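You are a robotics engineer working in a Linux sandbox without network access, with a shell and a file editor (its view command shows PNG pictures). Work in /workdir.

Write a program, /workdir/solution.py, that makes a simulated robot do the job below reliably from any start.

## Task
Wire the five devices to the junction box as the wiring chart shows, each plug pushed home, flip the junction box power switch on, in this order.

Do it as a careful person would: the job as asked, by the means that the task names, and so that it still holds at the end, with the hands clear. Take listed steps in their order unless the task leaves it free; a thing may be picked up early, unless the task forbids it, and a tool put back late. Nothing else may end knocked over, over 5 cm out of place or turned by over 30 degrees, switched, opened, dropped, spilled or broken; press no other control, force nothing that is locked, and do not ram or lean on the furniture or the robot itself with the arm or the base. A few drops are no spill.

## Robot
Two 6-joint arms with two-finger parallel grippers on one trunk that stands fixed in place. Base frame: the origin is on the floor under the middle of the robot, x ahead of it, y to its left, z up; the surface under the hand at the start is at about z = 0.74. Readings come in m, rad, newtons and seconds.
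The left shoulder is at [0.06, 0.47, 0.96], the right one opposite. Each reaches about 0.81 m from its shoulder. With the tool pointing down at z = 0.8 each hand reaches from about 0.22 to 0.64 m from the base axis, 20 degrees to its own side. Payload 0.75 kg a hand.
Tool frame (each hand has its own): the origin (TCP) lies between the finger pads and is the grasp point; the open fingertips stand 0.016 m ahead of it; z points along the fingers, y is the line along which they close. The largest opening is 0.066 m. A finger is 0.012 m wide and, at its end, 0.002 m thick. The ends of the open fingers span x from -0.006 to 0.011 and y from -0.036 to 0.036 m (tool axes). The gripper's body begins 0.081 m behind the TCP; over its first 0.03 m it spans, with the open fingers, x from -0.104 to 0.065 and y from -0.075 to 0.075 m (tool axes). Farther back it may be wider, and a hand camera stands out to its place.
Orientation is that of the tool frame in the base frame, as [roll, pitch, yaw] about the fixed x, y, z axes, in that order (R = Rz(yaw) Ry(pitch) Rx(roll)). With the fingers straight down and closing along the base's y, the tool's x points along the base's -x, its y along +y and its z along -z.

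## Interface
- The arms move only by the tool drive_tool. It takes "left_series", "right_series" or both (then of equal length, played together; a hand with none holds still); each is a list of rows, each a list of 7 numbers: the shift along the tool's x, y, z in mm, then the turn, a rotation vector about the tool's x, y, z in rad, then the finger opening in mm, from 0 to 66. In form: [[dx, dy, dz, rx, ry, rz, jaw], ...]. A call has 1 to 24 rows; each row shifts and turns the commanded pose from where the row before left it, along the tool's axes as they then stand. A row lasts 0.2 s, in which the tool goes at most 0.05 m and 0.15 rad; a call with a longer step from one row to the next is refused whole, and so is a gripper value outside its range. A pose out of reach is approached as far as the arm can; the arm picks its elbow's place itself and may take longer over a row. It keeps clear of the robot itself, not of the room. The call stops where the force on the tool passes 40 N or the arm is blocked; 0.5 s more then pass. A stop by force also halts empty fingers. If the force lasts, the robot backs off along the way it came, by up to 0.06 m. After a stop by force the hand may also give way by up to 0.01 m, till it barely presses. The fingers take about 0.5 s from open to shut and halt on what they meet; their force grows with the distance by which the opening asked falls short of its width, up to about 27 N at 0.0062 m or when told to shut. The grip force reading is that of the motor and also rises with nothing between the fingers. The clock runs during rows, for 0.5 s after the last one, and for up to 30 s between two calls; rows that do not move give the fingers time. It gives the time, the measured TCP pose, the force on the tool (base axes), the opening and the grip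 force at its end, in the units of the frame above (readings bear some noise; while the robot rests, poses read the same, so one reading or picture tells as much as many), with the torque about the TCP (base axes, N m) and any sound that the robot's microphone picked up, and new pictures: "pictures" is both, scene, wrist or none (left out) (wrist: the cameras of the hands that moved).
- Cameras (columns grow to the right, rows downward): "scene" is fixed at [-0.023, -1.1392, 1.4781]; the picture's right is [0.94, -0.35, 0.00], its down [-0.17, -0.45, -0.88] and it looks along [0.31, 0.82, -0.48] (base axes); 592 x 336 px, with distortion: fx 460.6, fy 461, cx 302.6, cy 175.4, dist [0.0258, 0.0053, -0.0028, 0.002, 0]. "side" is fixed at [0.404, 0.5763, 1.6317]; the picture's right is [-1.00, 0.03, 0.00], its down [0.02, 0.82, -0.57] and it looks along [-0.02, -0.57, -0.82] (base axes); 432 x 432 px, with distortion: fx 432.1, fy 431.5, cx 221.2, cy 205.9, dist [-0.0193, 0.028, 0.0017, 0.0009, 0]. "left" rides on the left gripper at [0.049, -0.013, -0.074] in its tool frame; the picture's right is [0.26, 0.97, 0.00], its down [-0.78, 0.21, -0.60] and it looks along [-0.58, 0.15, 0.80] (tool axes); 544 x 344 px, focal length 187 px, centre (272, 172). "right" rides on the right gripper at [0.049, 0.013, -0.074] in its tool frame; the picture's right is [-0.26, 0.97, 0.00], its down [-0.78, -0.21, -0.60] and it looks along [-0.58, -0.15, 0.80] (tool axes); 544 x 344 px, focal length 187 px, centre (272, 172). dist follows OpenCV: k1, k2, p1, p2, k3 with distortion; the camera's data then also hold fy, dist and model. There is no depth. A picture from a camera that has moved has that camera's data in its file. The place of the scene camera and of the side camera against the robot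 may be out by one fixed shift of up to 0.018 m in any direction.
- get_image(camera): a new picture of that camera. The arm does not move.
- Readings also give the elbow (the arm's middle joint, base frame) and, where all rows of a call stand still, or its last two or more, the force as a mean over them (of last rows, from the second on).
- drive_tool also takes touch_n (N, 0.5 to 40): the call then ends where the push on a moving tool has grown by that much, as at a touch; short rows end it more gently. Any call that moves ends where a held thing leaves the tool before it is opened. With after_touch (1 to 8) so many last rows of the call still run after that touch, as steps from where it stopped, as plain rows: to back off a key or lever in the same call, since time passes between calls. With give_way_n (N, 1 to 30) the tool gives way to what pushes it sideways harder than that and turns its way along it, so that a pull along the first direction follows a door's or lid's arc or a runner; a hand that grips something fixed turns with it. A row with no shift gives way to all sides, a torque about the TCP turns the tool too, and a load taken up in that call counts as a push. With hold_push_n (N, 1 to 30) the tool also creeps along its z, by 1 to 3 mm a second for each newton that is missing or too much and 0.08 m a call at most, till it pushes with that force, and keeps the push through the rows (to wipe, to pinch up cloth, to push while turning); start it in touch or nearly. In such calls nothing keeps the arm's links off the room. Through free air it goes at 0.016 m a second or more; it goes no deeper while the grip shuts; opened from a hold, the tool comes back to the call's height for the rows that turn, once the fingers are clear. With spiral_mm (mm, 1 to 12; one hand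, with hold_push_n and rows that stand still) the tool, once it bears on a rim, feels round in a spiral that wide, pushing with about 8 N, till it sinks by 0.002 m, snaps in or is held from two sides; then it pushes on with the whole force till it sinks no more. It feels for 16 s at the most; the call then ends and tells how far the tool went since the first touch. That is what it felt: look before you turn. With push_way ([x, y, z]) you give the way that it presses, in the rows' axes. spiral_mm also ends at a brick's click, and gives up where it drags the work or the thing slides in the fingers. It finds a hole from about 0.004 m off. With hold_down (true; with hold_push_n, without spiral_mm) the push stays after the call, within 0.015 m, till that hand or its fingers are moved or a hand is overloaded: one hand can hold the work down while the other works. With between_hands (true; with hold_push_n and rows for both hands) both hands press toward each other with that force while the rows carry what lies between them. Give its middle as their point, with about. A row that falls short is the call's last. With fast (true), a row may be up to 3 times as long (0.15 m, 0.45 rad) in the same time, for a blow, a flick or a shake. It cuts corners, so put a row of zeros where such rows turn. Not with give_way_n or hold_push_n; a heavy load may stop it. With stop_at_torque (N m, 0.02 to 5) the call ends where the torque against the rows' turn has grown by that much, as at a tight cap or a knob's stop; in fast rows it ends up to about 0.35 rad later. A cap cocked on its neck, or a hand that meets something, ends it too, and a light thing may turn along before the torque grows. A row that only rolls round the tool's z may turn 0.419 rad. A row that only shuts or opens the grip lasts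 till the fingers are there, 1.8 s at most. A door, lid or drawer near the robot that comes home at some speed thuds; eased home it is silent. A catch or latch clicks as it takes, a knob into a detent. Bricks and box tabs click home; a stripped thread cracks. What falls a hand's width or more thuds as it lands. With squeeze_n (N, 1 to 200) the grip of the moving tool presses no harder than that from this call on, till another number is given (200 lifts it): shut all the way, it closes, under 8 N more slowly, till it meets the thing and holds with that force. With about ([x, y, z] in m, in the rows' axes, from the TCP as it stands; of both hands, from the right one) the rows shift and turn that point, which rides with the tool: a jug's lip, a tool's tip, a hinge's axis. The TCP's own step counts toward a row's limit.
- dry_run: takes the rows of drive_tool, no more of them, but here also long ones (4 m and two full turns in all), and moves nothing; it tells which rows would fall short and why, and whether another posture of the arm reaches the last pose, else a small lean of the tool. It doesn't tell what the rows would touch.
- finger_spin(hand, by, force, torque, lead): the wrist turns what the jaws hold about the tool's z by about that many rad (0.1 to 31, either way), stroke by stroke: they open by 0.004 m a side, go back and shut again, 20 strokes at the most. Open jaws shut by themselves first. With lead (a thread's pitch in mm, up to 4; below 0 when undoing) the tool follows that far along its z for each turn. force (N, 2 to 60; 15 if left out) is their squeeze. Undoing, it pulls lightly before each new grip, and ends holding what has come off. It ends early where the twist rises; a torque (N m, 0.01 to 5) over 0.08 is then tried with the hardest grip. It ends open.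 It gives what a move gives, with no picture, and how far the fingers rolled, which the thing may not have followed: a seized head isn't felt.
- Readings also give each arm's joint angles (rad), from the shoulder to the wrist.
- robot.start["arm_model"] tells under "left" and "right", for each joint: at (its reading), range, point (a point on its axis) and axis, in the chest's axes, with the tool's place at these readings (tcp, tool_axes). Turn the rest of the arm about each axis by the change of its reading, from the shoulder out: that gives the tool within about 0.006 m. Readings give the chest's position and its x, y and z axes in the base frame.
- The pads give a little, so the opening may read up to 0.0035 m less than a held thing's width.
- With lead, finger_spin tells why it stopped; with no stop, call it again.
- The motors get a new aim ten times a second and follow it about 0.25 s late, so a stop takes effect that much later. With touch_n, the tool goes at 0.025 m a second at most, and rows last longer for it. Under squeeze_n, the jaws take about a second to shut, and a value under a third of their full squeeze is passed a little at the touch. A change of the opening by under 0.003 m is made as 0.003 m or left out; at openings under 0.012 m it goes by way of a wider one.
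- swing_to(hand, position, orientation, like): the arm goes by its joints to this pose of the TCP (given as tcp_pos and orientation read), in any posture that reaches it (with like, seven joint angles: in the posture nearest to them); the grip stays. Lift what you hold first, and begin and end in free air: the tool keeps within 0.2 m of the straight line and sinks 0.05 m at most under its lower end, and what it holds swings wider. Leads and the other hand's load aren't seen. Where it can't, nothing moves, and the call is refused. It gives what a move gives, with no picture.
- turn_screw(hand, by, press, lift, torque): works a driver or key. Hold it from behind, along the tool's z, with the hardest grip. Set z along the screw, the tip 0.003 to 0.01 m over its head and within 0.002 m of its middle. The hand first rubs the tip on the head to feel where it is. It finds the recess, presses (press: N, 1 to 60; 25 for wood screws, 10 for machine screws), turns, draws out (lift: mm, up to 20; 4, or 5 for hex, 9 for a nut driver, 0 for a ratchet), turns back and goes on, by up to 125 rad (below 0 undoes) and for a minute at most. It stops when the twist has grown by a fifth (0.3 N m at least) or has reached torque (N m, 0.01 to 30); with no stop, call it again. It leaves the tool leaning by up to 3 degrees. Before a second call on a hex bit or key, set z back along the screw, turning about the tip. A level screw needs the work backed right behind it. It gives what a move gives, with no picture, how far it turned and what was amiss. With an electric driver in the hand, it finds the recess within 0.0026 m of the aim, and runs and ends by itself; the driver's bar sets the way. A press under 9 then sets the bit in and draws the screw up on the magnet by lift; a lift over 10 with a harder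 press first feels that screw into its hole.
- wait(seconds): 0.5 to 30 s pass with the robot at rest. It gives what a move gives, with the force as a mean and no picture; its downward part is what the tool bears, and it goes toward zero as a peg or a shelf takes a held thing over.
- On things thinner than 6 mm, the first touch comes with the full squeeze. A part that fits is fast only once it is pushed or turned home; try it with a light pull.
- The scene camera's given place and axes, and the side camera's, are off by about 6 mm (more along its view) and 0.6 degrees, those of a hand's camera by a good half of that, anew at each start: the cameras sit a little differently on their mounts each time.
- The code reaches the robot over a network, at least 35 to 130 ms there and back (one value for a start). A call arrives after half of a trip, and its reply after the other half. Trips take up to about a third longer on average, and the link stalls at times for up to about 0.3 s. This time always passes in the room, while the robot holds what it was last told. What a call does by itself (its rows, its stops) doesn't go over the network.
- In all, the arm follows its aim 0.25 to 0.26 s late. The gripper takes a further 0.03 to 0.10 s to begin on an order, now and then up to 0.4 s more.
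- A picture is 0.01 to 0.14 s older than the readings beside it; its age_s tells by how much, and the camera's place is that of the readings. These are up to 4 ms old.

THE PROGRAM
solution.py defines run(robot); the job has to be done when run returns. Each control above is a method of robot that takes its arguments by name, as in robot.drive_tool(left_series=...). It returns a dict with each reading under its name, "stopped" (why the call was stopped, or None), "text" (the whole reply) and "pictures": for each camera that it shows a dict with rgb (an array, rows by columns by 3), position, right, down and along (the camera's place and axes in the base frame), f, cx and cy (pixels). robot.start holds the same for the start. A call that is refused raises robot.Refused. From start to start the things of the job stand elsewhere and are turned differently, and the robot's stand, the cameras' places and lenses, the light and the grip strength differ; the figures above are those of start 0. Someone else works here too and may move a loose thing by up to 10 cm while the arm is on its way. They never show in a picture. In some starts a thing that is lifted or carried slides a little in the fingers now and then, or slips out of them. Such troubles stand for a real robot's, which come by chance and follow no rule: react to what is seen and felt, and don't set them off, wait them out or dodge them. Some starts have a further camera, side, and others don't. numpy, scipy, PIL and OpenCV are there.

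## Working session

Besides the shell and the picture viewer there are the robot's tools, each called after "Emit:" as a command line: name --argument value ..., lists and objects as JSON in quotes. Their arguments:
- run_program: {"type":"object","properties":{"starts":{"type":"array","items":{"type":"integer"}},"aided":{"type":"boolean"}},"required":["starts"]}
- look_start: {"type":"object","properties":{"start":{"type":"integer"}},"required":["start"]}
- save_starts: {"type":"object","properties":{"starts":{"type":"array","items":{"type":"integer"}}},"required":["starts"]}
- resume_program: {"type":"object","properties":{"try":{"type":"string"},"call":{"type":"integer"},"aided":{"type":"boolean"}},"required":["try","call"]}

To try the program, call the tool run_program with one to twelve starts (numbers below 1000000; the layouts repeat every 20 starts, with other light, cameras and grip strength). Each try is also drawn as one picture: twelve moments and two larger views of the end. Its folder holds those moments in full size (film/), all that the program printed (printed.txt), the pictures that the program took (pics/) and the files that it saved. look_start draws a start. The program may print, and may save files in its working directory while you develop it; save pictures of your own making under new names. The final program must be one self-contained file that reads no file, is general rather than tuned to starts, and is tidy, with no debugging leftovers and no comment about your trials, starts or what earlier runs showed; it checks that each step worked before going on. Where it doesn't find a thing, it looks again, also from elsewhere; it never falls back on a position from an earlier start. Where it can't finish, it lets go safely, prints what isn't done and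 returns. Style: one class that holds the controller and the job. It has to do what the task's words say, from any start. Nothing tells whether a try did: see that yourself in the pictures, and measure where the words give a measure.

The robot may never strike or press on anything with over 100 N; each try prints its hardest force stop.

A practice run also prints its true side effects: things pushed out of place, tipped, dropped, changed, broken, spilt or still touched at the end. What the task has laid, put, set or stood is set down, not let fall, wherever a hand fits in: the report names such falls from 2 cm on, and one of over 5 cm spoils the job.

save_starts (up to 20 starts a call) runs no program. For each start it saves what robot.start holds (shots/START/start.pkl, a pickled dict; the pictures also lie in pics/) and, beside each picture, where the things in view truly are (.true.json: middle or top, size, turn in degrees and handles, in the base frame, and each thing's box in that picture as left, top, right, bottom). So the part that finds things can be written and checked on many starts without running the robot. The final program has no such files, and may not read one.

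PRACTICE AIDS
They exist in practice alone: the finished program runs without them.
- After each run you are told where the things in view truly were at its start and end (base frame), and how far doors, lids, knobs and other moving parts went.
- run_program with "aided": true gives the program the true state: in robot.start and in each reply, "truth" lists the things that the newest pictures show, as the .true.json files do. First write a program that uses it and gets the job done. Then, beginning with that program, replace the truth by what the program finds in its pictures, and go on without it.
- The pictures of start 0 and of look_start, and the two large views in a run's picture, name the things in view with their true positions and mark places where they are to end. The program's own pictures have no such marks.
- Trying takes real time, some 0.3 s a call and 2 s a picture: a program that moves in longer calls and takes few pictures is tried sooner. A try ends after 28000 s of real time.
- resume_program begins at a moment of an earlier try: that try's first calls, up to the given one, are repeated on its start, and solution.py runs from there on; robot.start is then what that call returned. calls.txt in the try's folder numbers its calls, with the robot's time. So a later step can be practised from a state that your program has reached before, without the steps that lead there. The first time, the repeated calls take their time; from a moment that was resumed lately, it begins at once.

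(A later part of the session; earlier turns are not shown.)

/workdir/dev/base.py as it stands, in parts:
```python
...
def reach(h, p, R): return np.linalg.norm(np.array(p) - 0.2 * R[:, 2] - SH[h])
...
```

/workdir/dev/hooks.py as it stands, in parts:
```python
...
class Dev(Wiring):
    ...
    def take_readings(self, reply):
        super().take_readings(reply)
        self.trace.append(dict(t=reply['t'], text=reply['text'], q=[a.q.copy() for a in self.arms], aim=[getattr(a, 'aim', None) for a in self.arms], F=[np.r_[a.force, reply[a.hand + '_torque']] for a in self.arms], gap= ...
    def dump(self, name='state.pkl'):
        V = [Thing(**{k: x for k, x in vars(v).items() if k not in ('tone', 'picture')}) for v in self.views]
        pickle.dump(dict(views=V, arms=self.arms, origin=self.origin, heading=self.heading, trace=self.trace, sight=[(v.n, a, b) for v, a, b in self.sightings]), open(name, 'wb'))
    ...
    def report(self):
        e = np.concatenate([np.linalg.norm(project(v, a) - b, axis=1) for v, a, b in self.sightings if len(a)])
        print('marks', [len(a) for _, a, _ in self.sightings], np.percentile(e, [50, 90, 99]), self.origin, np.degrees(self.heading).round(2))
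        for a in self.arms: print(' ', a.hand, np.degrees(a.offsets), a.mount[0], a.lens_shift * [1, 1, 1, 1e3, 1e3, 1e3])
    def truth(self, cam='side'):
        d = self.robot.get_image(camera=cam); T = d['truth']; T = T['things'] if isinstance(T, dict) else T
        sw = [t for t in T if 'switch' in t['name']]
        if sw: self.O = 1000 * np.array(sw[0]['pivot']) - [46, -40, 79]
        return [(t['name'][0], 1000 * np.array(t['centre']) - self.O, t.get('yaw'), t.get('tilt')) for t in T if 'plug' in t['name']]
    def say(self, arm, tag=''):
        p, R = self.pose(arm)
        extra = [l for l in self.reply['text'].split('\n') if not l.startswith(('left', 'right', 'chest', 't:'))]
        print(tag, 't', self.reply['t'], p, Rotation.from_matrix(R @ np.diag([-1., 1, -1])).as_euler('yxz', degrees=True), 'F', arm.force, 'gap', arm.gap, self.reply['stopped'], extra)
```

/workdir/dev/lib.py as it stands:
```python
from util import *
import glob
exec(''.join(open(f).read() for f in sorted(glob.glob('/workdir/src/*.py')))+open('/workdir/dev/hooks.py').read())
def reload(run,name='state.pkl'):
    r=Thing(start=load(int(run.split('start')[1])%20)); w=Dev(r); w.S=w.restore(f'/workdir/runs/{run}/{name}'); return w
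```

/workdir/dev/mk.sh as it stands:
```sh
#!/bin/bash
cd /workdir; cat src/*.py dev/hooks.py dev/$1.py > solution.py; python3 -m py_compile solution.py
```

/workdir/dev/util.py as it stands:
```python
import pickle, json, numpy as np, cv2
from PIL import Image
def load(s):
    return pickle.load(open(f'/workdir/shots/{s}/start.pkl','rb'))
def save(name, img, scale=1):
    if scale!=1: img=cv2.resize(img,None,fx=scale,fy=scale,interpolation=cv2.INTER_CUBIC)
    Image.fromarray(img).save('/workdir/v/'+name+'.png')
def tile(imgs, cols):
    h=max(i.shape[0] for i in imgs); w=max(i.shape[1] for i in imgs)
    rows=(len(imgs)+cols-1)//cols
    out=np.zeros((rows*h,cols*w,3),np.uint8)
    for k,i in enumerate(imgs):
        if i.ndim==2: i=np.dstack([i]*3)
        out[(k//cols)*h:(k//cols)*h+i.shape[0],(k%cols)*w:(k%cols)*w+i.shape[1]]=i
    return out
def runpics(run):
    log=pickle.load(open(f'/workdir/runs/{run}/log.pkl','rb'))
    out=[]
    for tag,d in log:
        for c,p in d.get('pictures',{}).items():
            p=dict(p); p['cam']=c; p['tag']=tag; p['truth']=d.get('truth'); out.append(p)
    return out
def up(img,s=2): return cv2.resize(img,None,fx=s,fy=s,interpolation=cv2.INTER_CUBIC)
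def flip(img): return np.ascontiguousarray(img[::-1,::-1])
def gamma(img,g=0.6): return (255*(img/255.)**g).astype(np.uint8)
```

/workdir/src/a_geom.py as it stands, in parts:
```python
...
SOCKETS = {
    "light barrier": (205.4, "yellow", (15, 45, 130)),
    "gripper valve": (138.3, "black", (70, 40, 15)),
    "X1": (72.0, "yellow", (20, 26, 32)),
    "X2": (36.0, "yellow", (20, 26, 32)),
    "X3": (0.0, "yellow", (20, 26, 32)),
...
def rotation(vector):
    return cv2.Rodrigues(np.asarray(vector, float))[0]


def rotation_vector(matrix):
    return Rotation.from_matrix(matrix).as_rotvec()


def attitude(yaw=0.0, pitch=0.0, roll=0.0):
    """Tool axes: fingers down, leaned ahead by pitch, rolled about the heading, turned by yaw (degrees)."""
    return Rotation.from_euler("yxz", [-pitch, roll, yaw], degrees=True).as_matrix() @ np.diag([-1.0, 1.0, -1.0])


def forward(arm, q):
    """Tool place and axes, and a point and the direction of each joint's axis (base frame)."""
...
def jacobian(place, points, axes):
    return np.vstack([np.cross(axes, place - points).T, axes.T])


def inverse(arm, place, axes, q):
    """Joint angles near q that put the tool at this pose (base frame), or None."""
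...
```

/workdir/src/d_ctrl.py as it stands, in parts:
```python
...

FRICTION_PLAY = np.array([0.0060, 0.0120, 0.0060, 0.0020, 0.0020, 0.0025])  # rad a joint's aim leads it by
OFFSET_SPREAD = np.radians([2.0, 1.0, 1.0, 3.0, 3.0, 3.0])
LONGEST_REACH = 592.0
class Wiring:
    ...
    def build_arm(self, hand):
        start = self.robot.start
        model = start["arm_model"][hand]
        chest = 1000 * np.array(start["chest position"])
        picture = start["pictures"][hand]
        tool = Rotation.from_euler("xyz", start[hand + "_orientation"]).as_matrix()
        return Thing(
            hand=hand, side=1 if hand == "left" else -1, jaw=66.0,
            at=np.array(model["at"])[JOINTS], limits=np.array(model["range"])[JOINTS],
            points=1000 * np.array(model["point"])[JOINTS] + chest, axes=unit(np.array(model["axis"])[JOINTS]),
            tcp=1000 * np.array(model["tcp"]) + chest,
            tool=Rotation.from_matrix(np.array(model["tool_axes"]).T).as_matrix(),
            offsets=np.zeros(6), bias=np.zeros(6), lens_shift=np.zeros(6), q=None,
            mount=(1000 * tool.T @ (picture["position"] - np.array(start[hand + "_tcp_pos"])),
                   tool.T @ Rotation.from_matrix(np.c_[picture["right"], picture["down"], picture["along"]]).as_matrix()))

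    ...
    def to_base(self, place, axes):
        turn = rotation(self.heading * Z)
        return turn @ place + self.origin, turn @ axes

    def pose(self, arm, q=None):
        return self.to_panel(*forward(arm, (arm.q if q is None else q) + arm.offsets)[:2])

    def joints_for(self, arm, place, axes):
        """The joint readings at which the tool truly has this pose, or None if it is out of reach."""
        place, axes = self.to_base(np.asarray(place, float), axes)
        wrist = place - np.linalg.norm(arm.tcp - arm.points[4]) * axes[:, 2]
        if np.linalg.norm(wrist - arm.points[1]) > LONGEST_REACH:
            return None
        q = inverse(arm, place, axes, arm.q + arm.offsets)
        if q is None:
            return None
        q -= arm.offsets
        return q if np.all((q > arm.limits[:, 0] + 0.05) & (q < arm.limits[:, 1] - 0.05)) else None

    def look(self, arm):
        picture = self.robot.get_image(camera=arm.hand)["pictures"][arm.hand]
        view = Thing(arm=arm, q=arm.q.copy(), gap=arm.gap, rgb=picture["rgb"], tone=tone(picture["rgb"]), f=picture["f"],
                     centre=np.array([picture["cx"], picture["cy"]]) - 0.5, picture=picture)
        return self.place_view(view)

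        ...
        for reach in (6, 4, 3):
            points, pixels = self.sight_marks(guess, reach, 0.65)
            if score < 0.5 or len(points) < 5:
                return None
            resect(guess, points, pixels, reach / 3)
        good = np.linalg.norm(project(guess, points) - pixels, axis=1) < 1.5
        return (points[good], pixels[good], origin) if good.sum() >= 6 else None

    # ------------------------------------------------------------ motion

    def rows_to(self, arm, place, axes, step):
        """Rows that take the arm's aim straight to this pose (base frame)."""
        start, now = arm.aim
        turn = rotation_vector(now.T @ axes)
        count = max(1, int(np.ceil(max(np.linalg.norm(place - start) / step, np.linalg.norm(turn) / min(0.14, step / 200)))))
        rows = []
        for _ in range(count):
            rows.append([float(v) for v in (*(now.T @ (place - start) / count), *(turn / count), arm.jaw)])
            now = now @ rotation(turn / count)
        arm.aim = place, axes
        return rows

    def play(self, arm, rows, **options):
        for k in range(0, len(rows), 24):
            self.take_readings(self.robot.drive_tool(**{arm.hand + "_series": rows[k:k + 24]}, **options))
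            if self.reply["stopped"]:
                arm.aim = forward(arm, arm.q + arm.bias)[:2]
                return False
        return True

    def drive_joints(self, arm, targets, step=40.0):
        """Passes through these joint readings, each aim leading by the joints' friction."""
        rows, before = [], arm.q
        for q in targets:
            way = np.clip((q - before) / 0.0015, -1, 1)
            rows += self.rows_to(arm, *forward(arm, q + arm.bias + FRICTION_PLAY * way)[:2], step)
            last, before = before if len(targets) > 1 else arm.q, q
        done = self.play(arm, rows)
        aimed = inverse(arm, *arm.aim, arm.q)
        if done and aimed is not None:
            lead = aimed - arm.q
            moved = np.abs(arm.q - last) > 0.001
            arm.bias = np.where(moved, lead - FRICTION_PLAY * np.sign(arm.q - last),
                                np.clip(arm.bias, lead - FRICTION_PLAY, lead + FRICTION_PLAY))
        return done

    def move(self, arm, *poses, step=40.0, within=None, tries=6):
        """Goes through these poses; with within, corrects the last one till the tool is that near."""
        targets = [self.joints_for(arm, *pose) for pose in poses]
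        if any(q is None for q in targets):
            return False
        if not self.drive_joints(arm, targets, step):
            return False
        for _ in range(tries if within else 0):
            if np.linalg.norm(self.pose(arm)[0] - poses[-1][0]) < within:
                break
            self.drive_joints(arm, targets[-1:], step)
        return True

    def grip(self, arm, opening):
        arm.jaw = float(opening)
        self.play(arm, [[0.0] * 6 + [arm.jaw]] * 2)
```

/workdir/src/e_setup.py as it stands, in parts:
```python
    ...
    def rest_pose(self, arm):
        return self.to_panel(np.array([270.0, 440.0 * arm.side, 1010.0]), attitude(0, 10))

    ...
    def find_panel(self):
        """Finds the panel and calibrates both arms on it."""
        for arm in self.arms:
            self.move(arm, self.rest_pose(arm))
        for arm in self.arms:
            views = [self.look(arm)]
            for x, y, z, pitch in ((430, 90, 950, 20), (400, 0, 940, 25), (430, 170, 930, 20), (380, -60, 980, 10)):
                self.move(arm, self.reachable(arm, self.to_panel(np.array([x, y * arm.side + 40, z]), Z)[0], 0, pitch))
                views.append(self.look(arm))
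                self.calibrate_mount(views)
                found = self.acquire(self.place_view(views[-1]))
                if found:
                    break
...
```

```bash
cd /workdir; cat > dev/e8.py <<'EOF'
def run(robot):
    w = Dev(robot); w.origin = np.array([470., -50, 740]); log = []
    arm = w.arms[1]
    P = np.array([300., -300, 900]); R = attitude(0, 20)
    w.take_readings(robot.swing_to(hand=arm.hand, position=(P / 1000).tolist(), orientation=Rotation.from_matrix(R).as_euler('xyz').tolist())); arm.aim = P, R
    q0 = inverse(arm, P, R, arm.q); way = np.array([1., 1, -1, 1, 1, 1])
    def go(q, n=1, still=0, tag='', **k):
        p, R = forward(arm, q)[:2]; rows = []; a = inverse(arm, *arm.aim, q)
        for i in range(n): rows += w.rows_to(arm, *forward(arm, a + (q - a) * (i + 1) / n)[:2], 40)
        w.play(arm, rows + [[0.] * 6 + [arm.jaw]] * still, **k)
        log.append((tag, q.copy(), arm.q.copy(), w.reply['t']))
        p2, R2 = forward(arm, arm.q)[:2]
        if tag: print(tag, w.reply['t'], (q - arm.q) * 1000, p2 - p, 1000 * rotation_vector(R2 @ R.T))
    for step, n, count, k in ((.001, 1, 12, {}), (.004, 1, 12, {}), (.012, 1, 10, {}), (.012, 6, 10, {}), (.012, 1, 10, dict(touch_n=30))):
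        go(q0 - .1 * way); go(q0 - .05 * way, 5)
        for i in range(count): go(q0 + way * (-.05 + step * (i + 1)), n, 1, '%g/%d%s' % (step, n, 'T' * len(k)), **k)
    pickle.dump(log, open('log.pkl', 'wb'))
EOF
dev/mk.sh e8
```

```text
(no output)
```

Emit:
run_program --starts '[0]' --aided true

```text
start 0: the program ran to its end; ended at 75 s after 65 calls; force stops 0; side effects: none; picture: runs/009_start0/film.png
truly, at the start (base frame, m): yellow lead middle [0.315, 0.275, 0.743]; yellow plug middle [0.381, 0.366, 0.747], turned -67.0 degrees; yellow plug middle [0.426, 0.26, 0.747], turned -67.0 degrees; black lead middle [0.304, -0.065, 0.745]; black plug middle [0.415, -0.05, 0.748], turned -113.0 degrees; black plug middle [0.375, -0.151, 0.748], turned -110.0 degrees; yellow lead middle [0.304, -0.424, 0.743]; yellow plug middle [0.399, -0.363, 0.747], turned -88.0 degrees; yellow plug middle [0.402, -0.479, 0.747], turned -88.0 degrees; black lead middle [0.239, 0.057, 0.744]; black plug middle [0.348, 0.089, 0.748], turned -106.0 degrees; black plug middle [0.317, -0.026, 0.749], turned -105.0 degrees; yellow lead middle [0.297, -0.05, 0.743]; yellow plug middle [0.382, 0.02, 0.747], turned -83.0 degrees; yellow plug middle [0.404, -0.095, 0.747], turned -84.0 degrees; junction box power switch middle [0.516, -0.09, 0.819], turned to -7.0 degrees (shut -7.0, open 7.0)
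truly, at the end (base frame, m): yellow lead middle [0.315, 0.275, 0.743]; yellow plug middle [0.381, 0.366, 0.747], turned -67.0 degrees; yellow plug middle [0.426, 0.26, 0.747], turned -67.0 degrees; black lead middle [0.304, -0.065, 0.745]; black plug middle [0.415, -0.05, 0.748], turned -113.0 degrees; black plug middle [0.375, -0.151, 0.748], turned -110.0 degrees; yellow lead middle [0.304, -0.424, 0.743]; yellow plug middle [0.399, -0.363, 0.747], turned -88.0 degrees; yellow plug middle [0.402, -0.479, 0.747], turned -88.0 degrees; black lead middle [0.239, 0.057, 0.744]; black plug middle [0.348, 0.089, 0.748], turned -106.0 degrees; black plug middle [0.317, -0.026, 0.749], turned -105.0 degrees; yellow lead middle [0.297, -0.05, 0.743]; yellow plug middle [0.382, 0.02, 0.747], turned -83.0 degrees; yellow plug middle [0.404, -0.095, 0.747], turned -84.0 degrees; junction box power switch middle [0.516, -0.09, 0.819], turned to -7.0 degrees (shut -7.0, open 7.0)
truly, parts that move: junction box power switch turns from -7 (shut) to 7 (open) degrees: -7 at the start, -7 to -7 on the way, -7 at the end
 37.5 [  2.61  -0.68 -20.95   4.95   5.33   1.49] [-3.92 -5.62 -5.75] [-14.37   9.55   3.26]
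0.012/1 38.5 [  4.91  -4.02 -17.27  -1.03  -0.82   9.26] [-3.91 -6.05 -6.03] [-18.32  15.81   3.09]
0.012/1 39.4 [  3.85  -6.05 -16.43   4.89   0.7   -1.3 ] [-3.1  -5.89 -6.1 ] [-18.2   12.04  -1.97]
0.012/1 40.4 [  6.41  -3.18 -17.82  -2.6    1.36   5.65] [-3.57 -6.13 -5.86] [-14.6   15.07  -2.21]
0.012/1 41.3 [  6.57   1.17 -23.74   4.04   6.79  -1.75] [-3.43 -7.17 -5.8 ] [-12.91   9.13  -4.19]
0.012/6 45.8 [  6.69  -1.33 -21.51   5.4    7.3   -3.15] [-3.62 -6.08 -6.22] [-11.57  10.25  -4.01]
0.012/6 47.7 [  7.58   2.78 -20.55   2.05   4.39   3.54] [-3.56 -6.23 -4.98] [-11.08   9.63  -1.69]
0.012/6 49.7 [  4.49   1.59 -16.32   4.37  -3.28  -1.43] [-3.39 -6.01 -4.22] [-14.86   9.89  -4.21]
0.012/6 51.6 [  5.32   1.76 -19.46   6.06   0.07  -3.94] [-3.51 -6.6  -4.85] [-14.46   9.19  -5.36]
0.012/6 53.6 [  1.49   2.09 -22.16   4.97   1.71  -6.1 ] [-4.72 -6.11 -5.46] [-13.66  10.41  -3.77]
0.012/6 55.5 [  8.62   4.42 -16.39  -4.12  -1.46   6.67] [-3.12 -6.12 -3.55] [-9.55 11.53 -5.15]
0.012/6 57.5 [  7.64   1.77 -15.28   0.36  -3.09   6.83] [-2.71 -6.35 -3.83] [-14.58  10.76  -1.74]
0.012/6 59.5 [  4.99   0.9  -20.02   2.24   3.64  -2.35] [-3.5  -6.09 -5.1 ] [-11.55   9.83  -4.95]
0.012/6 61.4 [  8.66  -0.07 -13.69   0.07  -7.94   2.64] [-2.57 -7.13 -3.96] [-17.53  13.25  -8.05]
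0.012/6 63.4 [  3.83   2.99 -15.47   2.24  -6.78   1.94] [-3.33 -6.37 -3.4 ] [-16.72  10.33  -2.25]
0.012/1T 66.8 [  6.06   9.06 -20.99   4.36  -1.33   4.42] [-4.03 -6.78 -3.52] [-13.33   7.15   0.22]
0.012/1T 67.7 [  6.63   6.1  -18.12  -2.76  -2.58   6.88] [-4.06 -6.13 -3.78] [-11.13  11.64  -2.67]
0.012/1T 68.7 [  0.43   6.81 -17.74   7.17 -11.7   -4.54] [-4.69 -6.81 -3.32] [-19.55   9.81  -3.96]
0.012/1T 69.6 [  2.85   4.75 -14.65  -0.76 -11.08   2.72] [-4.31 -6.1  -3.25] [-16.38  13.17  -4.01]
0.012/1T 70.6 [  2.92   2.74 -18.77   6.89  -2.11  -4.29] [-3.72 -6.31 -4.36] [-15.57   8.42  -3.44]
0.012/1T 71.5 [  2.98   1.59 -15.72   4.08  -4.35  -5.26] [-3.42 -5.82 -3.95] [-14.32   9.63  -6.74]
0.012/1T 72.5 [  5.15   3.64 -18.47   0.41  -1.36   5.06] [-3.71 -6.25 -4.13] [-13.63  10.73  -0.44]
0.012/1T 73.4 [  7.85   5.61 -22.42   6.79   5.32   0.43] [-2.7  -7.19 -4.2 ] [-11.74   4.81  -1.98]
0.012/1T 74.4 [  5.87   1.88 -16.28   4.65  -4.44   3.23] [-2.77 -6.83 -3.86] [-17.75   9.19  -1.09]
0.012/1T 75.3 [  2.92   3.84 -19.94   4.17  -2.52  -5.92] [-3.93 -6.77 -4.2 ] [-14.83   9.26  -6.73]
```

```bash
cd /workdir; cat runs/009_start0/printed.txt
```

```text
0.001/1 5.4 [  9.04  -6.11 -18.12   0.29   8.12   3.3 ] [-3.07 -5.49 -6.77] [-11.12  13.76  -3.17]
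0.001/1 6.4 [  7.29  -6.08 -17.01   5.12   3.84  -0.98] [-2.95 -5.83 -6.41] [-15.    12.54  -3.85]
0.001/1 7.3 [  5.92  -3.62 -17.36   3.22   2.61  -1.19] [-3.43 -5.58 -5.94] [-13.38  12.58  -4.22]
0.001/1 8.3 [  6.88  -2.58 -17.56   3.79   2.83   0.33] [-3.21 -5.82 -5.67] [-13.57  11.52  -3.37]
0.001/1 9.2 [  4.08  -1.89 -18.26   5.95   2.61  -3.11] [-3.59 -5.47 -5.6 ] [-13.76  10.46  -2.52]
0.001/1 10.2 [  5.05  -1.11 -18.63   6.75   3.22  -1.87] [-3.37 -5.71 -5.43] [-13.95   9.41  -1.66]
0.001/1 11.1 [  4.86  -1.63 -14.67  -5.93  -0.57   5.1 ] [-3.95 -4.56 -5.06] [-9.78 15.56 -3.88]
0.001/1 12.1 [  5.83  -1.1  -15.22  -4.9    0.44   6.05] [-3.72 -4.8  -5.  ] [-9.96 14.5  -3.03]
0.001/1 13.0 [  5.59  -2.32 -14.11  -2.87   0.51   3.21] [-3.3  -4.64 -4.93] [-10.13  13.45  -4.18]
0.001/1 14.0 [  4.49  -0.02 -15.48  -3.45   1.67   3.72] [-3.68 -4.39 -4.66] [-8.45 12.46 -2.58]
0.001/1 14.9 [  5.46   0.76 -15.85  -2.64   2.29   4.95] [-3.45 -4.64 -4.49] [-8.63 11.4  -1.73]
0.001/1 15.9 [  6.43   1.29 -16.4   -1.62   3.3    5.89] [-3.23 -4.88 -4.42] [-8.8  10.33 -0.89]
0.004/1 19.1 [ 10.67  -0.49 -20.4    4.2    3.74   5.18] [-3.21 -7.22 -5.87] [-15.43  11.43  -2.13]
0.004/1 20.1 [ 15.78  -1.78 -20.27  -6.24   6.28  13.1 ] [-3.22 -7.4  -6.5 ] [-10.95  16.47  -5.4 ]
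0.004/1 21.0 [ 11.96  -3.71 -21.53   2.38   7.5    2.4 ] [-3.23 -7.24 -7.  ] [-13.28  13.57  -5.9 ]
0.004/1 21.9 [  7.93  -2.11 -20.14   6.53   5.6   -2.97] [-3.12 -6.46 -6.04] [-13.31  10.    -4.97]
0.004/1 22.9 [ 10.06  -4.34 -16.47  -2.05   4.9    3.98] [-2.79 -5.75 -5.96] [-10.46  13.89  -6.06]
0.004/1 23.8 [  9.43  -2.83 -17.19  -0.27   4.36   8.42] [-2.86 -5.93 -5.68] [-13.04  12.57  -0.39]
0.004/1 24.8 [ 11.43  -1.29 -15.11  -9.96   1.87  14.62] [-3.11 -5.62 -5.1 ] [-9.1  16.46 -3.18]
0.004/1 25.7 [ 13.24  -4.74 -14.64  -5.01  -0.37  13.31] [-2.56 -6.82 -5.81] [-15.34  17.11  -3.91]
0.004/1 26.7 [  9.37  -5.26 -15.29   0.21  -0.21   4.04] [-2.79 -6.41 -5.92] [-15.86  14.89  -5.52]
0.004/1 27.6 [  7.61  -4.55 -18.99   8.6    3.13  -1.46] [-2.81 -6.9  -6.33] [-18.24  10.61  -2.85]
0.004/1 28.6 [  9.38  -3.67 -16.87  -0.2   -1.08   2.6 ] [-3.21 -6.9  -5.94] [-15.93  15.44  -7.38]
0.004/1 29.5 [  6.1   -0.27 -20.58   6.89   1.92   3.9 ] [-3.51 -6.9  -5.65] [-18.28  10.1    2.29]
0.012/1 32.8 [  4.11  -3.97 -20.16   8.11   2.8   -4.24] [-3.92 -6.18 -6.62] [-17.23  12.02  -2.24]
0.012/1 33.7 [  3.45  -3.69 -19.     2.7    2.89  -4.79] [-4.16 -5.43 -6.38] [-13.03  13.6   -5.39]
0.012/1 34.7 [  3.95  -3.02 -21.85   5.94   9.45  -0.01] [-3.79 -5.41 -6.62] [-13.01   9.88   2.5 ]
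0.012/1 35.6 [  7.03  -8.35 -14.    -3.07  -0.86   5.48] [-3.31 -5.6  -6.55] [-16.41  18.17  -3.97]
0.012/1 36.6 [  6.6   -1.49 -17.58   0.58   1.5    3.24] [-3.32 -6.01 -5.36] [-13.66  12.4   -2.76]
0.012/1 37.5 [  2.61  -0.68 -20.95   4.95   5.33   1.49] [-3.92 -5.62 -5.75] [-14.37   9.55   3.26]
0.012/1 38.5 [  4.91  -4.02 -17.27  -1.03  -0.82   9.26] [-3.91 -6.05 -6.03] [-18.32  15.81   3.09]
0.012/1 39.4 [  3.85  -6.05 -16.43   4.89   0.7   -1.3 ] [-3.1  -5.89 -6.1 ] [-18.2   12.04  -1.97]
0.012/1 40.4 [  6.41  -3.18 -17.82  -2.6    1.36   5.65] [-3.57 -6.13 -5.86] [-14.6   15.07  -2.21]
0.012/1 41.3 [  6.57   1.17 -23.74   4.04   6.79  -1.75] [-3.43 -7.17 -5.8 ] [-12.91   9.13  -4.19]
0.012/6 45.8 [  6.69  -1.33 -21.51   5.4    7.3   -3.15] [-3.62 -6.08 -6.22] [-11.57  10.25  -4.01]
0.012/6 47.7 [  7.58   2.78 -20.55   2.05   4.39   3.54] [-3.56 -6.23 -4.98] [-11.08   9.63  -1.69]
0.012/6 49.7 [  4.49   1.59 -16.32   4.37  -3.28  -1.43] [-3.39 -6.01 -4.22] [-14.86   9.89  -4.21]
0.012/6 51.6 [  5.32   1.76 -19.46   6.06   0.07  -3.94] [-3.51 -6.6  -4.85] [-14.46   9.19  -5.36]
0.012/6 53.6 [  1.49   2.09 -22.16   4.97   1.71  -6.1 ] [-4.72 -6.11 -5.46] [-13.66  10.41  -3.77]
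0.012/6 55.5 [  8.62   4.42 -16.39  -4.12  -1.46   6.67] [-3.12 -6.12 -3.55] [-9.55 11.53 -5.15]
0.012/6 57.5 [  7.64   1.77 -15.28   0.36  -3.09   6.83] [-2.71 -6.35 -3.83] [-14.58  10.76  -1.74]
0.012/6 59.5 [  4.99   0.9  -20.02   2.24   3.64  -2.35] [-3.5  -6.09 -5.1 ] [-11.55   9.83  -4.95]
0.012/6 61.4 [  8.66  -0.07 -13.69   0.07  -7.94   2.64] [-2.57 -7.13 -3.96] [-17.53  13.25  -8.05]
0.012/6 63.4 [  3.83   2.99 -15.47   2.24  -6.78   1.94] [-3.33 -6.37 -3.4 ] [-16.72  10.33  -2.25]
0.012/1T 66.8 [  6.06   9.06 -20.99   4.36  -1.33   4.42] [-4.03 -6.78 -3.52] [-13.33   7.15   0.22]
0.012/1T 67.7 [  6.63   6.1  -18.12  -2.76  -2.58   6.88] [-4.06 -6.13 -3.78] [-11.13  11.64  -2.67]
0.012/1T 68.7 [  0.43   6.81 -17.74   7.17 -11.7   -4.54] [-4.69 -6.81 -3.32] [-19.55   9.81  -3.96]
0.012/1T 69.6 [  2.85   4.75 -14.65  -0.76 -11.08   2.72] [-4.31 -6.1  -3.25] [-16.38  13.17  -4.01]
0.012/1T 70.6 [  2.92   2.74 -18.77   6.89  -2.11  -4.29] [-3.72 -6.31 -4.36] [-15.57   8.42  -3.44]
0.012/1T 71.5 [  2.98   1.59 -15.72   4.08  -4.35  -5.26] [-3.42 -5.82 -3.95] [-14.32   9.63  -6.74]
0.012/1T 72.5 [  5.15   3.64 -18.47   0.41  -1.36   5.06] [-3.71 -6.25 -4.13] [-13.63  10.73  -0.44]
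0.012/1T 73.4 [  7.85   5.61 -22.42   6.79   5.32   0.43] [-2.7  -7.19 -4.2 ] [-11.74   4.81  -1.98]
0.012/1T 74.4 [  5.87   1.88 -16.28   4.65  -4.44   3.23] [-2.77 -6.83 -3.86] [-17.75   9.19  -1.09]
0.012/1T 75.3 [  2.92   3.84 -19.94   4.17  -2.52  -5.92] [-3.93 -6.77 -4.2 ] [-14.83   9.26  -6.73]
```

```bash
cd /workdir; cat > dev/e9.py <<'EOF'
def run(robot):
    w = Dev(robot); w.origin = np.array([470., 0, 740])
    rng = np.random.default_rng(int(robot.start['left_tcp_pos'][0] * 1e4)); log = []
    def go(arm, q, still=1, tag=''):
        before = arm.q.copy()
        w.play(arm, w.rows_to(arm, *forward(arm, q)[:2], 25) + [[0.] * 6 + [arm.jaw]] * still)
        log.append((arm.hand, before, q.copy(), arm.q.copy(), w.trace[-1]['F'][w.arms.index(arm)]))
    for arm in w.arms:
        P = np.array([300., 400 * arm.side, 1000]); R = attitude(0, 20)
        w.take_readings(robot.swing_to(hand=arm.hand, position=(P / 1000).tolist(), orientation=Rotation.from_matrix(R).as_euler('xyz').tolist())); arm.aim = P, R
    for arm in w.arms:
        n = 0
        while n < 10:
            p = np.array([rng.uniform(-220, -20), rng.uniform(-20, 500) * arm.side, rng.uniform(150, 200)])
            q = w.joints_for(arm, p, attitude(rng.uniform(-20, 20), rng.uniform(0, 28)))
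            if q is None or q[4] < 0.25: continue
            n += 1; go(arm, q)
            for k in range(5):
                go(arm, q + rng.choice([-1, 1], 6) * rng.uniform(0.025, 0.04, 6) if k % 2 == 0 else 2 * q - log[-1][2])
        w.move(arm, w.rest_pose(arm))
    pickle.dump(log, open('log.pkl', 'wb'))
EOF
dev/mk.sh e9
```

```text
(no output)
```

Emit:
run_program --starts '[1,2,3]' --aided true

```text
start 1: the program ran to its end; ended at 176 s after 124 calls; force stops 0; side effects: none; picture: runs/010_start1/film.png
truly, at the start (base frame, m): yellow lead middle [0.331, 0.373, 0.743]; yellow plug middle [0.38, 0.475, 0.747], turned -57.0 degrees; yellow plug middle [0.444, 0.378, 0.747], turned -57.0 degrees; black lead middle [0.306, -0.134, 0.743]; black plug middle [0.391, -0.059, 0.748], turned -80.0 degrees; black plug middle [0.412, -0.173, 0.748], turned -80.0 degrees; yellow lead middle [0.237, -0.226, 0.744]; yellow plug middle [0.319, -0.147, 0.747], turned -76.0 degrees; yellow plug middle [0.344, -0.261, 0.747], turned -77.0 degrees; black lead middle [0.252, 0.249, 0.743]; black plug middle [0.361, 0.277, 0.748], turned -106.0 degrees; black plug middle [0.329, 0.166, 0.748], turned -106.0 degrees; yellow lead middle [0.304, 0.041, 0.743]; yellow plug middle [0.388, 0.116, 0.747], turned -79.0 degrees; yellow plug middle [0.41, 0.002, 0.747], turned -79.0 degrees; junction box power switch middle [0.516, 0.01, 0.819], turned to -7.0 degrees (shut -7.0, open 7.0)
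truly, at the end (base frame, m): yellow lead middle [0.331, 0.373, 0.743]; yellow plug middle [0.38, 0.475, 0.747], turned -57.0 degrees; yellow plug middle [0.444, 0.378, 0.747], turned -57.0 degrees; black lead middle [0.306, -0.134, 0.743]; black plug middle [0.391, -0.059, 0.748], turned -80.0 degrees; black plug middle [0.412, -0.173, 0.748], turned -80.0 degrees; yellow lead middle [0.237, -0.226, 0.744]; yellow plug middle [0.319, -0.147, 0.747], turned -76.0 degrees; yellow plug middle [0.344, -0.261, 0.747], turned -77.0 degrees; black lead middle [0.252, 0.249, 0.743]; black plug middle [0.361, 0.277, 0.748], turned -106.0 degrees; black plug middle [0.329, 0.166, 0.748], turned -106.0 degrees; yellow lead middle [0.304, 0.041, 0.743]; yellow plug middle [0.388, 0.116, 0.747], turned -79.0 degrees; yellow plug middle [0.41, 0.002, 0.747], turned -79.0 degrees; junction box power switch middle [0.516, 0.01, 0.819], turned to -7.0 degrees (shut -7.0, open 7.0)
truly, parts that move: junction box power switch turns from -7 (shut) to 7 (open) degrees: -7 at the start, -7 to -7 on the way, -7 at the end

start 2: the program ran to its end; ended at 175 s after 124 calls; force stops 0; side effects: none; picture: runs/010_start2/film.png
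truly, at the start (base frame, m): yellow lead middle [0.323, 0.299, 0.743]; yellow plug middle [0.423, 0.351, 0.747], turned -93.0 degrees; yellow plug middle [0.416, 0.235, 0.747], turned -93.0 degrees; black lead middle [0.265, -0.144, 0.743]; black plug middle [0.343, -0.062, 0.748], turned -75.0 degrees; black plug middle [0.374, -0.174, 0.748], turned -74.0 degrees; yellow lead middle [0.288, -0.277, 0.743]; yellow plug middle [0.381, -0.214, 0.747], turned -87.0 degrees; yellow plug middle [0.387, -0.33, 0.747], turned -87.0 degrees; black lead middle [0.291, 0.169, 0.744]; black plug middle [0.351, 0.265, 0.748], turned -62.0 degrees; black plug middle [0.404, 0.162, 0.748], turned -63.0 degrees; yellow lead middle [0.301, 0.007, 0.743]; yellow plug middle [0.359, 0.104, 0.747], turned -62.0 degrees; yellow plug middle [0.413, 0.002, 0.747], turned -62.0 degrees; junction box power switch middle [0.516, 0.01, 0.819], turned to -7.0 degrees (shut -7.0, open 7.0)
truly, at the end (base frame, m): yellow lead middle [0.323, 0.299, 0.743]; yellow plug middle [0.423, 0.351, 0.747], turned -93.0 degrees; yellow plug middle [0.416, 0.235, 0.747], turned -93.0 degrees; black lead middle [0.265, -0.144, 0.743]; black plug middle [0.343, -0.062, 0.748], turned -75.0 degrees; black plug middle [0.374, -0.174, 0.748], turned -74.0 degrees; yellow lead middle [0.288, -0.277, 0.743]; yellow plug middle [0.381, -0.214, 0.747], turned -87.0 degrees; yellow plug middle [0.387, -0.33, 0.747], turned -87.0 degrees; black lead middle [0.291, 0.169, 0.744]; black plug middle [0.351, 0.265, 0.748], turned -62.0 degrees; black plug middle [0.404, 0.162, 0.748], turned -63.0 degrees; yellow lead middle [0.301, 0.007, 0.743]; yellow plug middle [0.359, 0.104, 0.747], turned -62.0 degrees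; yellow plug middle [0.413, 0.002, 0.747], turned -62.0 degrees; junction box power switch middle [0.516, 0.01, 0.819], turned to -7.0 degrees (shut -7.0, open 7.0)
truly, parts that move: junction box power switch turns from -7 (shut) to 7 (open) degrees: -7 at the start, -7 to -7 on the way, -7 at the end

start 3: the program ran to its end; ended at 171 s after 124 calls; force stops 0; side effects: none; picture: runs/010_start3/film.png
truly, at the start (base frame, m): yellow lead middle [0.25, 0.336, 0.743]; yellow plug middle [0.329, 0.417, 0.747], turned -75.0 degrees; yellow plug middle [0.358, 0.304, 0.747], turned -75.0 degrees; black lead middle [0.305, -0.106, 0.743]; black plug middle [0.41, -0.065, 0.748], turned -100.0 degrees; black plug middle [0.39, -0.18, 0.748], turned -100.0 degrees; yellow lead middle [0.298, -0.251, 0.743]; yellow plug middle [0.411, -0.245, 0.747], turned -118.0 degrees; yellow plug middle [0.356, -0.347, 0.747], turned -118.0 degrees; black lead middle [0.254, 0.134, 0.745]; black plug middle [0.362, 0.177, 0.748], turned -97.0 degrees; black plug middle [0.339, 0.067, 0.749], turned -95.0 degrees; yellow lead middle [0.306, 0.106, 0.743]; yellow plug middle [0.418, 0.121, 0.747], turned -113.0 degrees; yellow plug middle [0.373, 0.014, 0.747], turned -113.0 degrees; junction box power switch middle [0.516, 0.01, 0.819], turned to -7.0 degrees (shut -7.0, open 7.0)
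truly, at the end (base frame, m): yellow lead middle [0.25, 0.336, 0.743]; yellow plug middle [0.329, 0.417, 0.747], turned -75.0 degrees; yellow plug middle [0.358, 0.304, 0.747], turned -75.0 degrees; black lead middle [0.305, -0.106, 0.743]; black plug middle [0.41, -0.065, 0.748], turned -100.0 degrees; black plug middle [0.39, -0.18, 0.748], turned -100.0 degrees; yellow lead middle [0.298, -0.251, 0.743]; yellow plug middle [0.411, -0.245, 0.747], turned -118.0 degrees; yellow plug middle [0.356, -0.347, 0.747], turned -118.0 degrees; black lead middle [0.254, 0.134, 0.745]; black plug middle [0.362, 0.177, 0.748], turned -97.0 degrees; black plug middle [0.339, 0.067, 0.749], turned -95.0 degrees; yellow lead middle [0.306, 0.106, 0.743]; yellow plug middle [0.418, 0.121, 0.747], turned -113.0 degrees; yellow plug middle [0.373, 0.014, 0.747], turned -113.0 degrees; junction box power switch middle [0.516, 0.01, 0.819], turned to -7.0 degrees (shut -7.0, open 7.0)
truly, parts that move: junction box power switch turns from -7 (shut) to 7 (open) degrees: -7 at the start, -7 to -7 on the way, -7 at the end
```

```bash
cd /workdir/dev; cat > fr3.py <<'EOF'
from lib import *
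np.set_printoptions(precision=3)
def levers(arm,q):
    p,R,pts,ax=forward(arm,q)
    # gravity moment about each joint of unit masses at elbow, wrist, hand
    out=np.zeros((6,3))
    for m,(pt,n) in enumerate(((pts[2],2),(pts[4],3),(pts[4]+R[:,2]*100,6))):
        for j in range(n): out[j,m]=np.cross(pt-pts[j],-Z)@ax[j]/1000
    return out
for s in (1,2,3):
  log=pickle.load(open(f'/workdir/runs/010_start{s}/log.pkl','rb'))
  w=Dev(Thing(start=load(s)))
  for arm in w.arms:
    L=[l for l in log if l[0]==arm.hand]
    lead=np.array([l[2]-l[3] for l in L])*1000; mv=np.array([l[3]-l[1] for l in L]); G=np.array([levers(arm,l[3]) for l in L])
    print(s,arm.hand)
    for j in range(6):
        ok=np.abs(mv[:,j])>0.008; sg=np.sign(mv[ok,j]); g=G[ok,j]@[0.5,1,1] 
        A=np.c_[np.ones_like(sg),sg,g,sg*np.abs(g)] if j in(1,2,3,4) else np.c_[np.ones_like(sg),sg]
        c=np.linalg.lstsq(A,lead[ok,j],rcond=None)[0]; print('  J',j+1,ok.sum(),c,'res',np.std(lead[ok,j]-A@c).round(2), 'g',g.min().round(2),g.max().round(2))
EOF
python3 fr3.py
```

```text
1 left
  J 1 50 [0.893 4.851] res 2.63 g 0.0 0.0
  J 2 51 [  2.969  -0.114 -19.186  12.227] res 5.01 g 0.64 1.09
  J 3 49 [ -1.268   0.952 -19.607  11.578] res 5.18 g 0.49 0.58
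  J 4 53 [ -1.098   2.026 -92.123  24.193] res 2.8 g -0.0 0.04
  J 5 55 [   0.711    0.451 -105.546   79.555] res 3.43 g -0.02 0.02
  J 6 50 [0.319 5.597] res 3.84 g -0.0 0.0
1 right
  J 1 55 [0.19  3.921] res 2.15 g 0.0 0.0
  J 2 47 [  0.843   2.184 -18.783   9.539] res 4.12 g 0.42 1.25
  J 3 53 [  8.513  18.079 -37.474 -20.66 ] res 5.54 g 0.46 0.61
  J 4 50 [  1.076   1.171 -11.34   56.406] res 2.92 g -0.0 0.03
  J 5 54 [   3.154    0.142 -227.663   94.421] res 3.42 g -0.01 0.03
  J 6 50 [-2.062  6.234] res 5.27 g -0.0 0.0
2 left
  J 1 51 [0.745 3.202] res 2.2 g 0.0 0.0
  J 2 49 [  1.015   3.683 -18.813   6.795] res 4.4 g 0.45 1.2
  J 3 51 [ -0.865   0.098 -15.507  14.139] res 3.03 g 0.49 0.61
  J 4 50 [  -1.19     3.038 -126.502  -53.2  ] res 2.67 g -0.0 0.04
  J 5 53 [-0.692  1.678 19.074 41.983] res 3.1 g -0.01 0.03
  J 6 53 [1.345 4.97 ] res 4.31 g -0.0 0.0
2 right
  J 1 51 [0.378 3.089] res 2.75 g 0.0 0.0
  J 2 52 [  1.749   0.63  -17.917  10.791] res 3.49 g 0.38 1.12
  J 3 54 [  6.788   8.669 -34.202  -1.042] res 4.43 g 0.47 0.6
  J 4 50 [  0.57    2.153 -59.1    37.178] res 2.97 g -0.0 0.04
  J 5 54 [   2.823    0.963 -216.182   18.198] res 3.29 g -0.01 0.03
  J 6 50 [-0.363  5.416] res 4.38 g -0.0 0.0
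3 left
  J 1 53 [-0.343  4.548] res 3.2 g 0.0 0.0
  J 2 47 [  6.274   2.669 -27.97    8.329] res 3.42 g 0.35 1.06
  J 3 48 [-18.741  46.786  12.621 -74.248] res 4.59 g 0.46 0.58
  J 4 53 [  0.989   1.994 -41.053  35.55 ] res 4.09 g -0.01 0.03
  J 5 51 [ 0.624  2.002 23.876  4.09 ] res 3.67 g -0.01 0.05
  J 6 53 [-2.226  5.162] res 6.13 g -0.0 0.0
3 right
  J 1 51 [0.446 3.34 ] res 2.75 g 0.0 0.0
  J 2 50 [ -0.488   1.036 -16.284  11.052] res 2.63 g 0.42 1.16
  J 3 48 [  2.582  -7.645 -26.975  28.358] res 4.2 g 0.51 0.6
  J 4 50 [ -1.123   1.885 -66.063  40.996] res 3.32 g -0.01 0.03
  J 5 48 [  2.061   1.485 -56.377  31.171] res 4.45 g 0.0 0.04
  J 6 55 [0.898 4.145] res 4.83 g 0.0 0.0
```

```bash
cd /workdir/dev; cat > fr4.py <<'EOF'
from lib import *
np.set_printoptions(precision=2)
def levers(arm,q):
    p,R,pts,ax=forward(arm,q)
    out=np.zeros((6,3))
    for m,(pt,n) in enumerate(((pts[2],2),(pts[4],3),(pts[4]+R[:,2]*100-R[:,0]*0,6))):
        for j in range(n): out[j,m]=np.cross(pt-pts[j],-Z)@ax[j]/1000
    return out
def rows(arm,l,W):
    G=levers(arm,l[3]); sg=np.sign(l[3]-l[1]); g=G@W
    p,R,pts,ax=forward(arm,l[3]); J=jacobian(p,pts,ax)/1000; J[3:]*=1000*0.15
    B=np.zeros((6,12))
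    for j in range(6): B[j,j]=sg[j]
    B[1,6]=g[1];B[1,7]=sg[1]*abs(g[1]);B[2,8]=g[2];B[4,9]=g[4];B[3,10]=g[3];B[1,11]=1
    return J@B, J@((l[2]-l[3])*1000)
for W in ([0.5,1,1],[1,1,1],[0.5,0.5,1.5],[1.5,1,1],[0,1,1]):
 print(W); AA=[];bb=[]
 for s in (1,2,3):
  log=pickle.load(open(f'/workdir/runs/010_start{s}/log.pkl','rb'))
  w=Dev(Thing(start=load(s)))
  for arm in w.arms:
    L=[l for l in log if l[0]==arm.hand and np.abs(l[3]-l[1])[[0,1,2,4]].min()>0.006]
    A,b=map(np.array,zip(*[rows(arm,l,W) for l in L])); AA.append(A);bb.append(b)
    c=np.linalg.lstsq(A.reshape(-1,12),b.ravel(),rcond=None)[0]
    if W==[0.5,1,1]: print(s,arm.hand,len(L),c,(b-A@c).std(0)/[1,1,1,.15,.15,.15])
 A=np.concatenate(AA);b=np.concatenate(bb);c=np.linalg.lstsq(A.reshape(-1,12),b.ravel(),rcond=None)[0];print('all',c,(b-A@c).std(0)/[1,1,1,.15,.15,.15])
EOF
python3 fr4.py
```

```text
[0.5, 1, 1]
1 left 40 [   5.07    2.7     7.68    2.42    0.81    5.13  -23.85    8.88  -20.57  -75.88 -108.85    7.03] [1.06 0.87 1.04 3.2  2.64 3.12]
1 right 41 [  3.91   0.01   7.5    2.63   1.98   6.13 -20.34  11.73 -19.06 -59.8  -17.23   1.24] [0.85 0.71 0.68 2.15 2.66 3.46]
2 left 39 [   3.09    3.93    8.28    2.66    0.92    5.42  -15.03    5.78  -16.93 -173.89  -94.19   -2.2 ] [0.57 0.62 1.55 3.6  4.21 3.14]
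2 right 43 [  3.36   0.25   8.79   2.44   1.9    5.32 -20.64  11.17 -20.67  44.51 -76.69   3.55] [0.81 0.68 0.5  2.83 2.2  2.9 ]
3 left 43 [   4.53    2.36    7.46    2.47    1.54    5.97  -20.61    8.89  -16.39 -107.68  -99.48    0.28] [0.85 0.9  0.75 2.51 2.7  2.72]
3 right 40 [   3.27   -1.81    8.24    1.49    1.53    4.18  -19.02   14.4   -19.89  -63.66 -157.38    1.36] [0.74 0.74 0.69 1.97 2.47 2.59]
all [  3.85   0.39   8.01   2.15   1.38   5.28 -20.1   11.16 -19.02 -79.65 -88.45   2.01] [0.87 0.85 1.01 2.95 2.97 3.23]
[1, 1, 1]
all [  3.85   1.31   8.03   2.15   1.38   5.28 -17.03   9.44 -19.01 -80.43 -88.36   0.42] [0.87 0.85 1.01 2.96 2.96 3.23]
[0.5, 0.5, 1.5]
all [  3.85   0.18   7.99   2.14   1.36   5.28 -20.48  11.33 -18.98 -41.81 -57.94   2.51] [0.87 0.85 1.   2.94 2.96 3.23]
[1.5, 1, 1]
all [  3.85   1.98   8.04   2.14   1.38   5.28 -14.78   8.18 -19.01 -80.97 -88.3   -0.75] [0.87 0.85 1.02 2.96 2.96 3.23]
[0, 1, 1]
all [  3.85  -0.92   7.98   2.15   1.38   5.29 -24.48  13.64 -19.02 -78.47 -88.59   4.28] [0.87 0.85 1.01 2.94 2.97 3.23]
```

```bash
cd /workdir; python3 - <<'EOF'
import re
s=open('src/d_ctrl.py').read()
s=s.replace('''FRICTION_PLAY = np.array([0.0060, 0.0120, 0.0060, 0.0020, 0.0020, 0.0025])  # rad a joint's aim leads it by
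''','''# How far a joint's aim must lead it (rad): against its sag, and through its friction, which grows with its load.
SAG_PER_LOAD = np.array([0.0, 0.018, 0.019, 0.085, 0.080, 0.0])
PLAY = np.array([0.0039, 0.0004, 0.0080, 0.0021, 0.0014, 0.0053])
PLAY_PER_LOAD = np.array([0.0, 0.0112, 0.0, 0.0, 0.0, 0.0])
STIFFNESS = np.array([85.0, 250.0, 230.0, 60.0, 80.0, 20.0])  # N m a rad
''')
s=s.replace("offsets=np.zeros(6), bias=np.zeros(6), lens_shift","offsets=np.zeros(6), trim=np.zeros(3), lens_shift")
i=s.index("    # ------------------------------------------------------------ motion")
s=s[:i]+'''    # ------------------------------------------------------------ motion

    def rows_to(self, arm, place, axes):
        """Rows that take the arm's aim straight to this pose (base frame)."""
        start, now = arm.aim
        turn = rotation_vector(now.T @ axes)
        count = max(1, int(np.ceil(max(np.linalg.norm(place - start) / 49, np.linalg.norm(turn) / 0.148))))
        rows = []
        for _ in range(count):
            rows.append([float(v) for v in (*(now.T @ (place - start) / count), *(turn / count), arm.jaw)])
            now = now @ rotation(turn / count)
        arm.aim = place, axes
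        return rows

    def rows_for_joints(self, arm, q, before, push=None):
        """Rows to the aim that brings the joints from before to q and has the tool exert push (N) there."""
        place, tool, points, axes = forward(arm, q)
        load = np.zeros(6)
        for point, mass, count in ((points[2], 0.5, 2), (points[4], 1.0, 3), (points[4] + 100 * tool[:, 2], 1.0, 6)):
            load[:count] += mass * (np.cross(point - points[:count], -Z) * axes[:count]).sum(1) / 1000
        lead = np.clip((q - before) / 0.0008, -1, 1) * (PLAY + PLAY_PER_LOAD * np.abs(load)) - SAG_PER_LOAD * load
        if push is not None:
            lead += jacobian(place, points, axes)[:3].T @ push / 1000 / STIFFNESS
        place, tool = forward(arm, q + lead)[:2]
        return self.rows_to(arm, place + arm.trim, tool)

    def play(self, arm, rows, **options):
        """Runs the rows; False if the robot stopped them."""
        for k in range(0, len(rows), 24):
            self.take_readings(self.robot.drive_tool(**{arm.hand + "_series": rows[k:k + 24]}, **options))
            if self.reply["stopped"]:
                arm.aim = forward(arm, arm.q)[:2]
                return False
        return True

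    def path(self, arm, poses, step):
        """Joint readings along straight lines through these poses, or None if one is out of reach."""
        (start, now), joints = self.pose(arm), [arm.q]
        for place, axes in poses:
            turn = rotation_vector(axes @ now.T)
            count = max(1, int(np.ceil(max(np.linalg.norm(place - start) / step, np.linalg.norm(turn) / (step / 300)))))
            for share in np.arange(1, count + 1) / count:
                joints.append(self.joints_for(arm, start + share * (place - start), rotation(share * turn) @ now, joints[-1]))
                if joints[-1] is None:
                    return None
            start, now = place, axes
        return joints

    def move(self, arm, *poses, step=35.0, within=None, tries=5, push=None):
        """Goes through these poses; with within, corrects the last one till the tool is that near."""
        for attempt in range(tries if within else 1):
            joints = self.path(arm, poses, step)
            if joints is None:
                return False
            rows = [row for before, q in zip(joints, joints[1:]) for row in self.rows_for_joints(arm, q, before, push)]
            if not self.play(arm, rows + [[0.0] * 6 + [arm.jaw]] * bool(within)):
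                return False
            miss = poses[-1][0] - self.pose(arm)[0]
            if not within or np.linalg.norm(miss) < within:
                break
            arm.trim = np.clip(arm.trim + 0.6 * miss, -4, 4)
            poses = poses[-1:]
        return True

    def swing(self, arm, place, axes):
        """Goes to this pose by the joints, after which the arm's aim is known exactly."""
        arm.aim = self.to_base(place, axes)
        self.take_readings(self.robot.swing_to(hand=arm.hand, position=(arm.aim[0] / 1000).tolist(),
                                               orientation=Rotation.from_matrix(arm.aim[1]).as_euler("xyz").tolist()))

    def grip(self, arm, opening):
        arm.jaw = float(opening)
        self.play(arm, [[0.0] * 6 + [arm.jaw]] * 2)

'''
s=s.replace('''    def joints_for(self, arm, place, axes):''','''    def joints_for(self, arm, place, axes, near=None):''')
s=s.replace("q = inverse(arm, place, axes, arm.q + arm.offsets)","q = inverse(arm, place, axes, (arm.q if near is None else near) + arm.offsets)")
open('src/d_ctrl.py','w').write(s)
s=open('src/e_setup.py').read()
s=s.replace('''        for arm in self.arms:
            self.move(arm, self.rest_pose(arm))
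        for arm''','''        for arm in self.arms:
            self.swing(arm, *self.rest_pose(arm))
        for arm''')
open('src/e_setup.py','w').write(s)
EOF
cat > dev/e10.py <<'EOF'
def run(robot):
    w = Dev(robot)
    print(w.find_panel()); w.report(); w.dump('calib.pkl'); print('calibrated at', w.reply['t'])
    T = w.truth()
    arm = w.arms[1]
    _, c, yaw, _ = min(T, key=lambda t: np.linalg.norm(t[1] - [-71, -313, 7])); yaw += 90
    d = np.array([np.cos(np.radians(yaw)), np.sin(np.radians(yaw)), 0])
    R = attitude(yaw, 25); p = c - 6.5 * d; p[2] = 19.2
    arm.jaw = 30
    w.move(arm, (p + 80 * Z, R), (p + 25 * Z, R)); w.say(arm, 'above'); w.look(arm)
    w.move(arm, (p + 8 * Z, R), step=10); w.say(arm, 'above'); w.look(arm)
    w.move(arm, (p, R), step=4); w.say(arm, 'down'); w.look(arm)
    w.grip(arm, 0); w.say(arm, 'shut'); w.look(arm)
    w.move(arm, (p + 50 * Z, R), step=15); w.say(arm, 'lifted'); w.look(arm); print([t[1:] for t in w.truth(arm.hand) if t[1][2] > 20])
    R = attitude(0, 25); y = SOCKETS['pressure switch'][0]
    for gap in (30, 20, 10, 4):
        p = np.array([-30.5 - gap, y, 46 + 12.2]); n = len(w.trace)
        w.move(arm, (p, R), step=15, within=0.7); w.say(arm, 'near %d' % (len(w.trace) - n)); w.look(arm); print(arm.trim, [t[1:] for t in w.truth(arm.hand) if t[1][2] > 20])
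    w.dump()
EOF
dev/mk.sh e10
```

```text
(no output)
```

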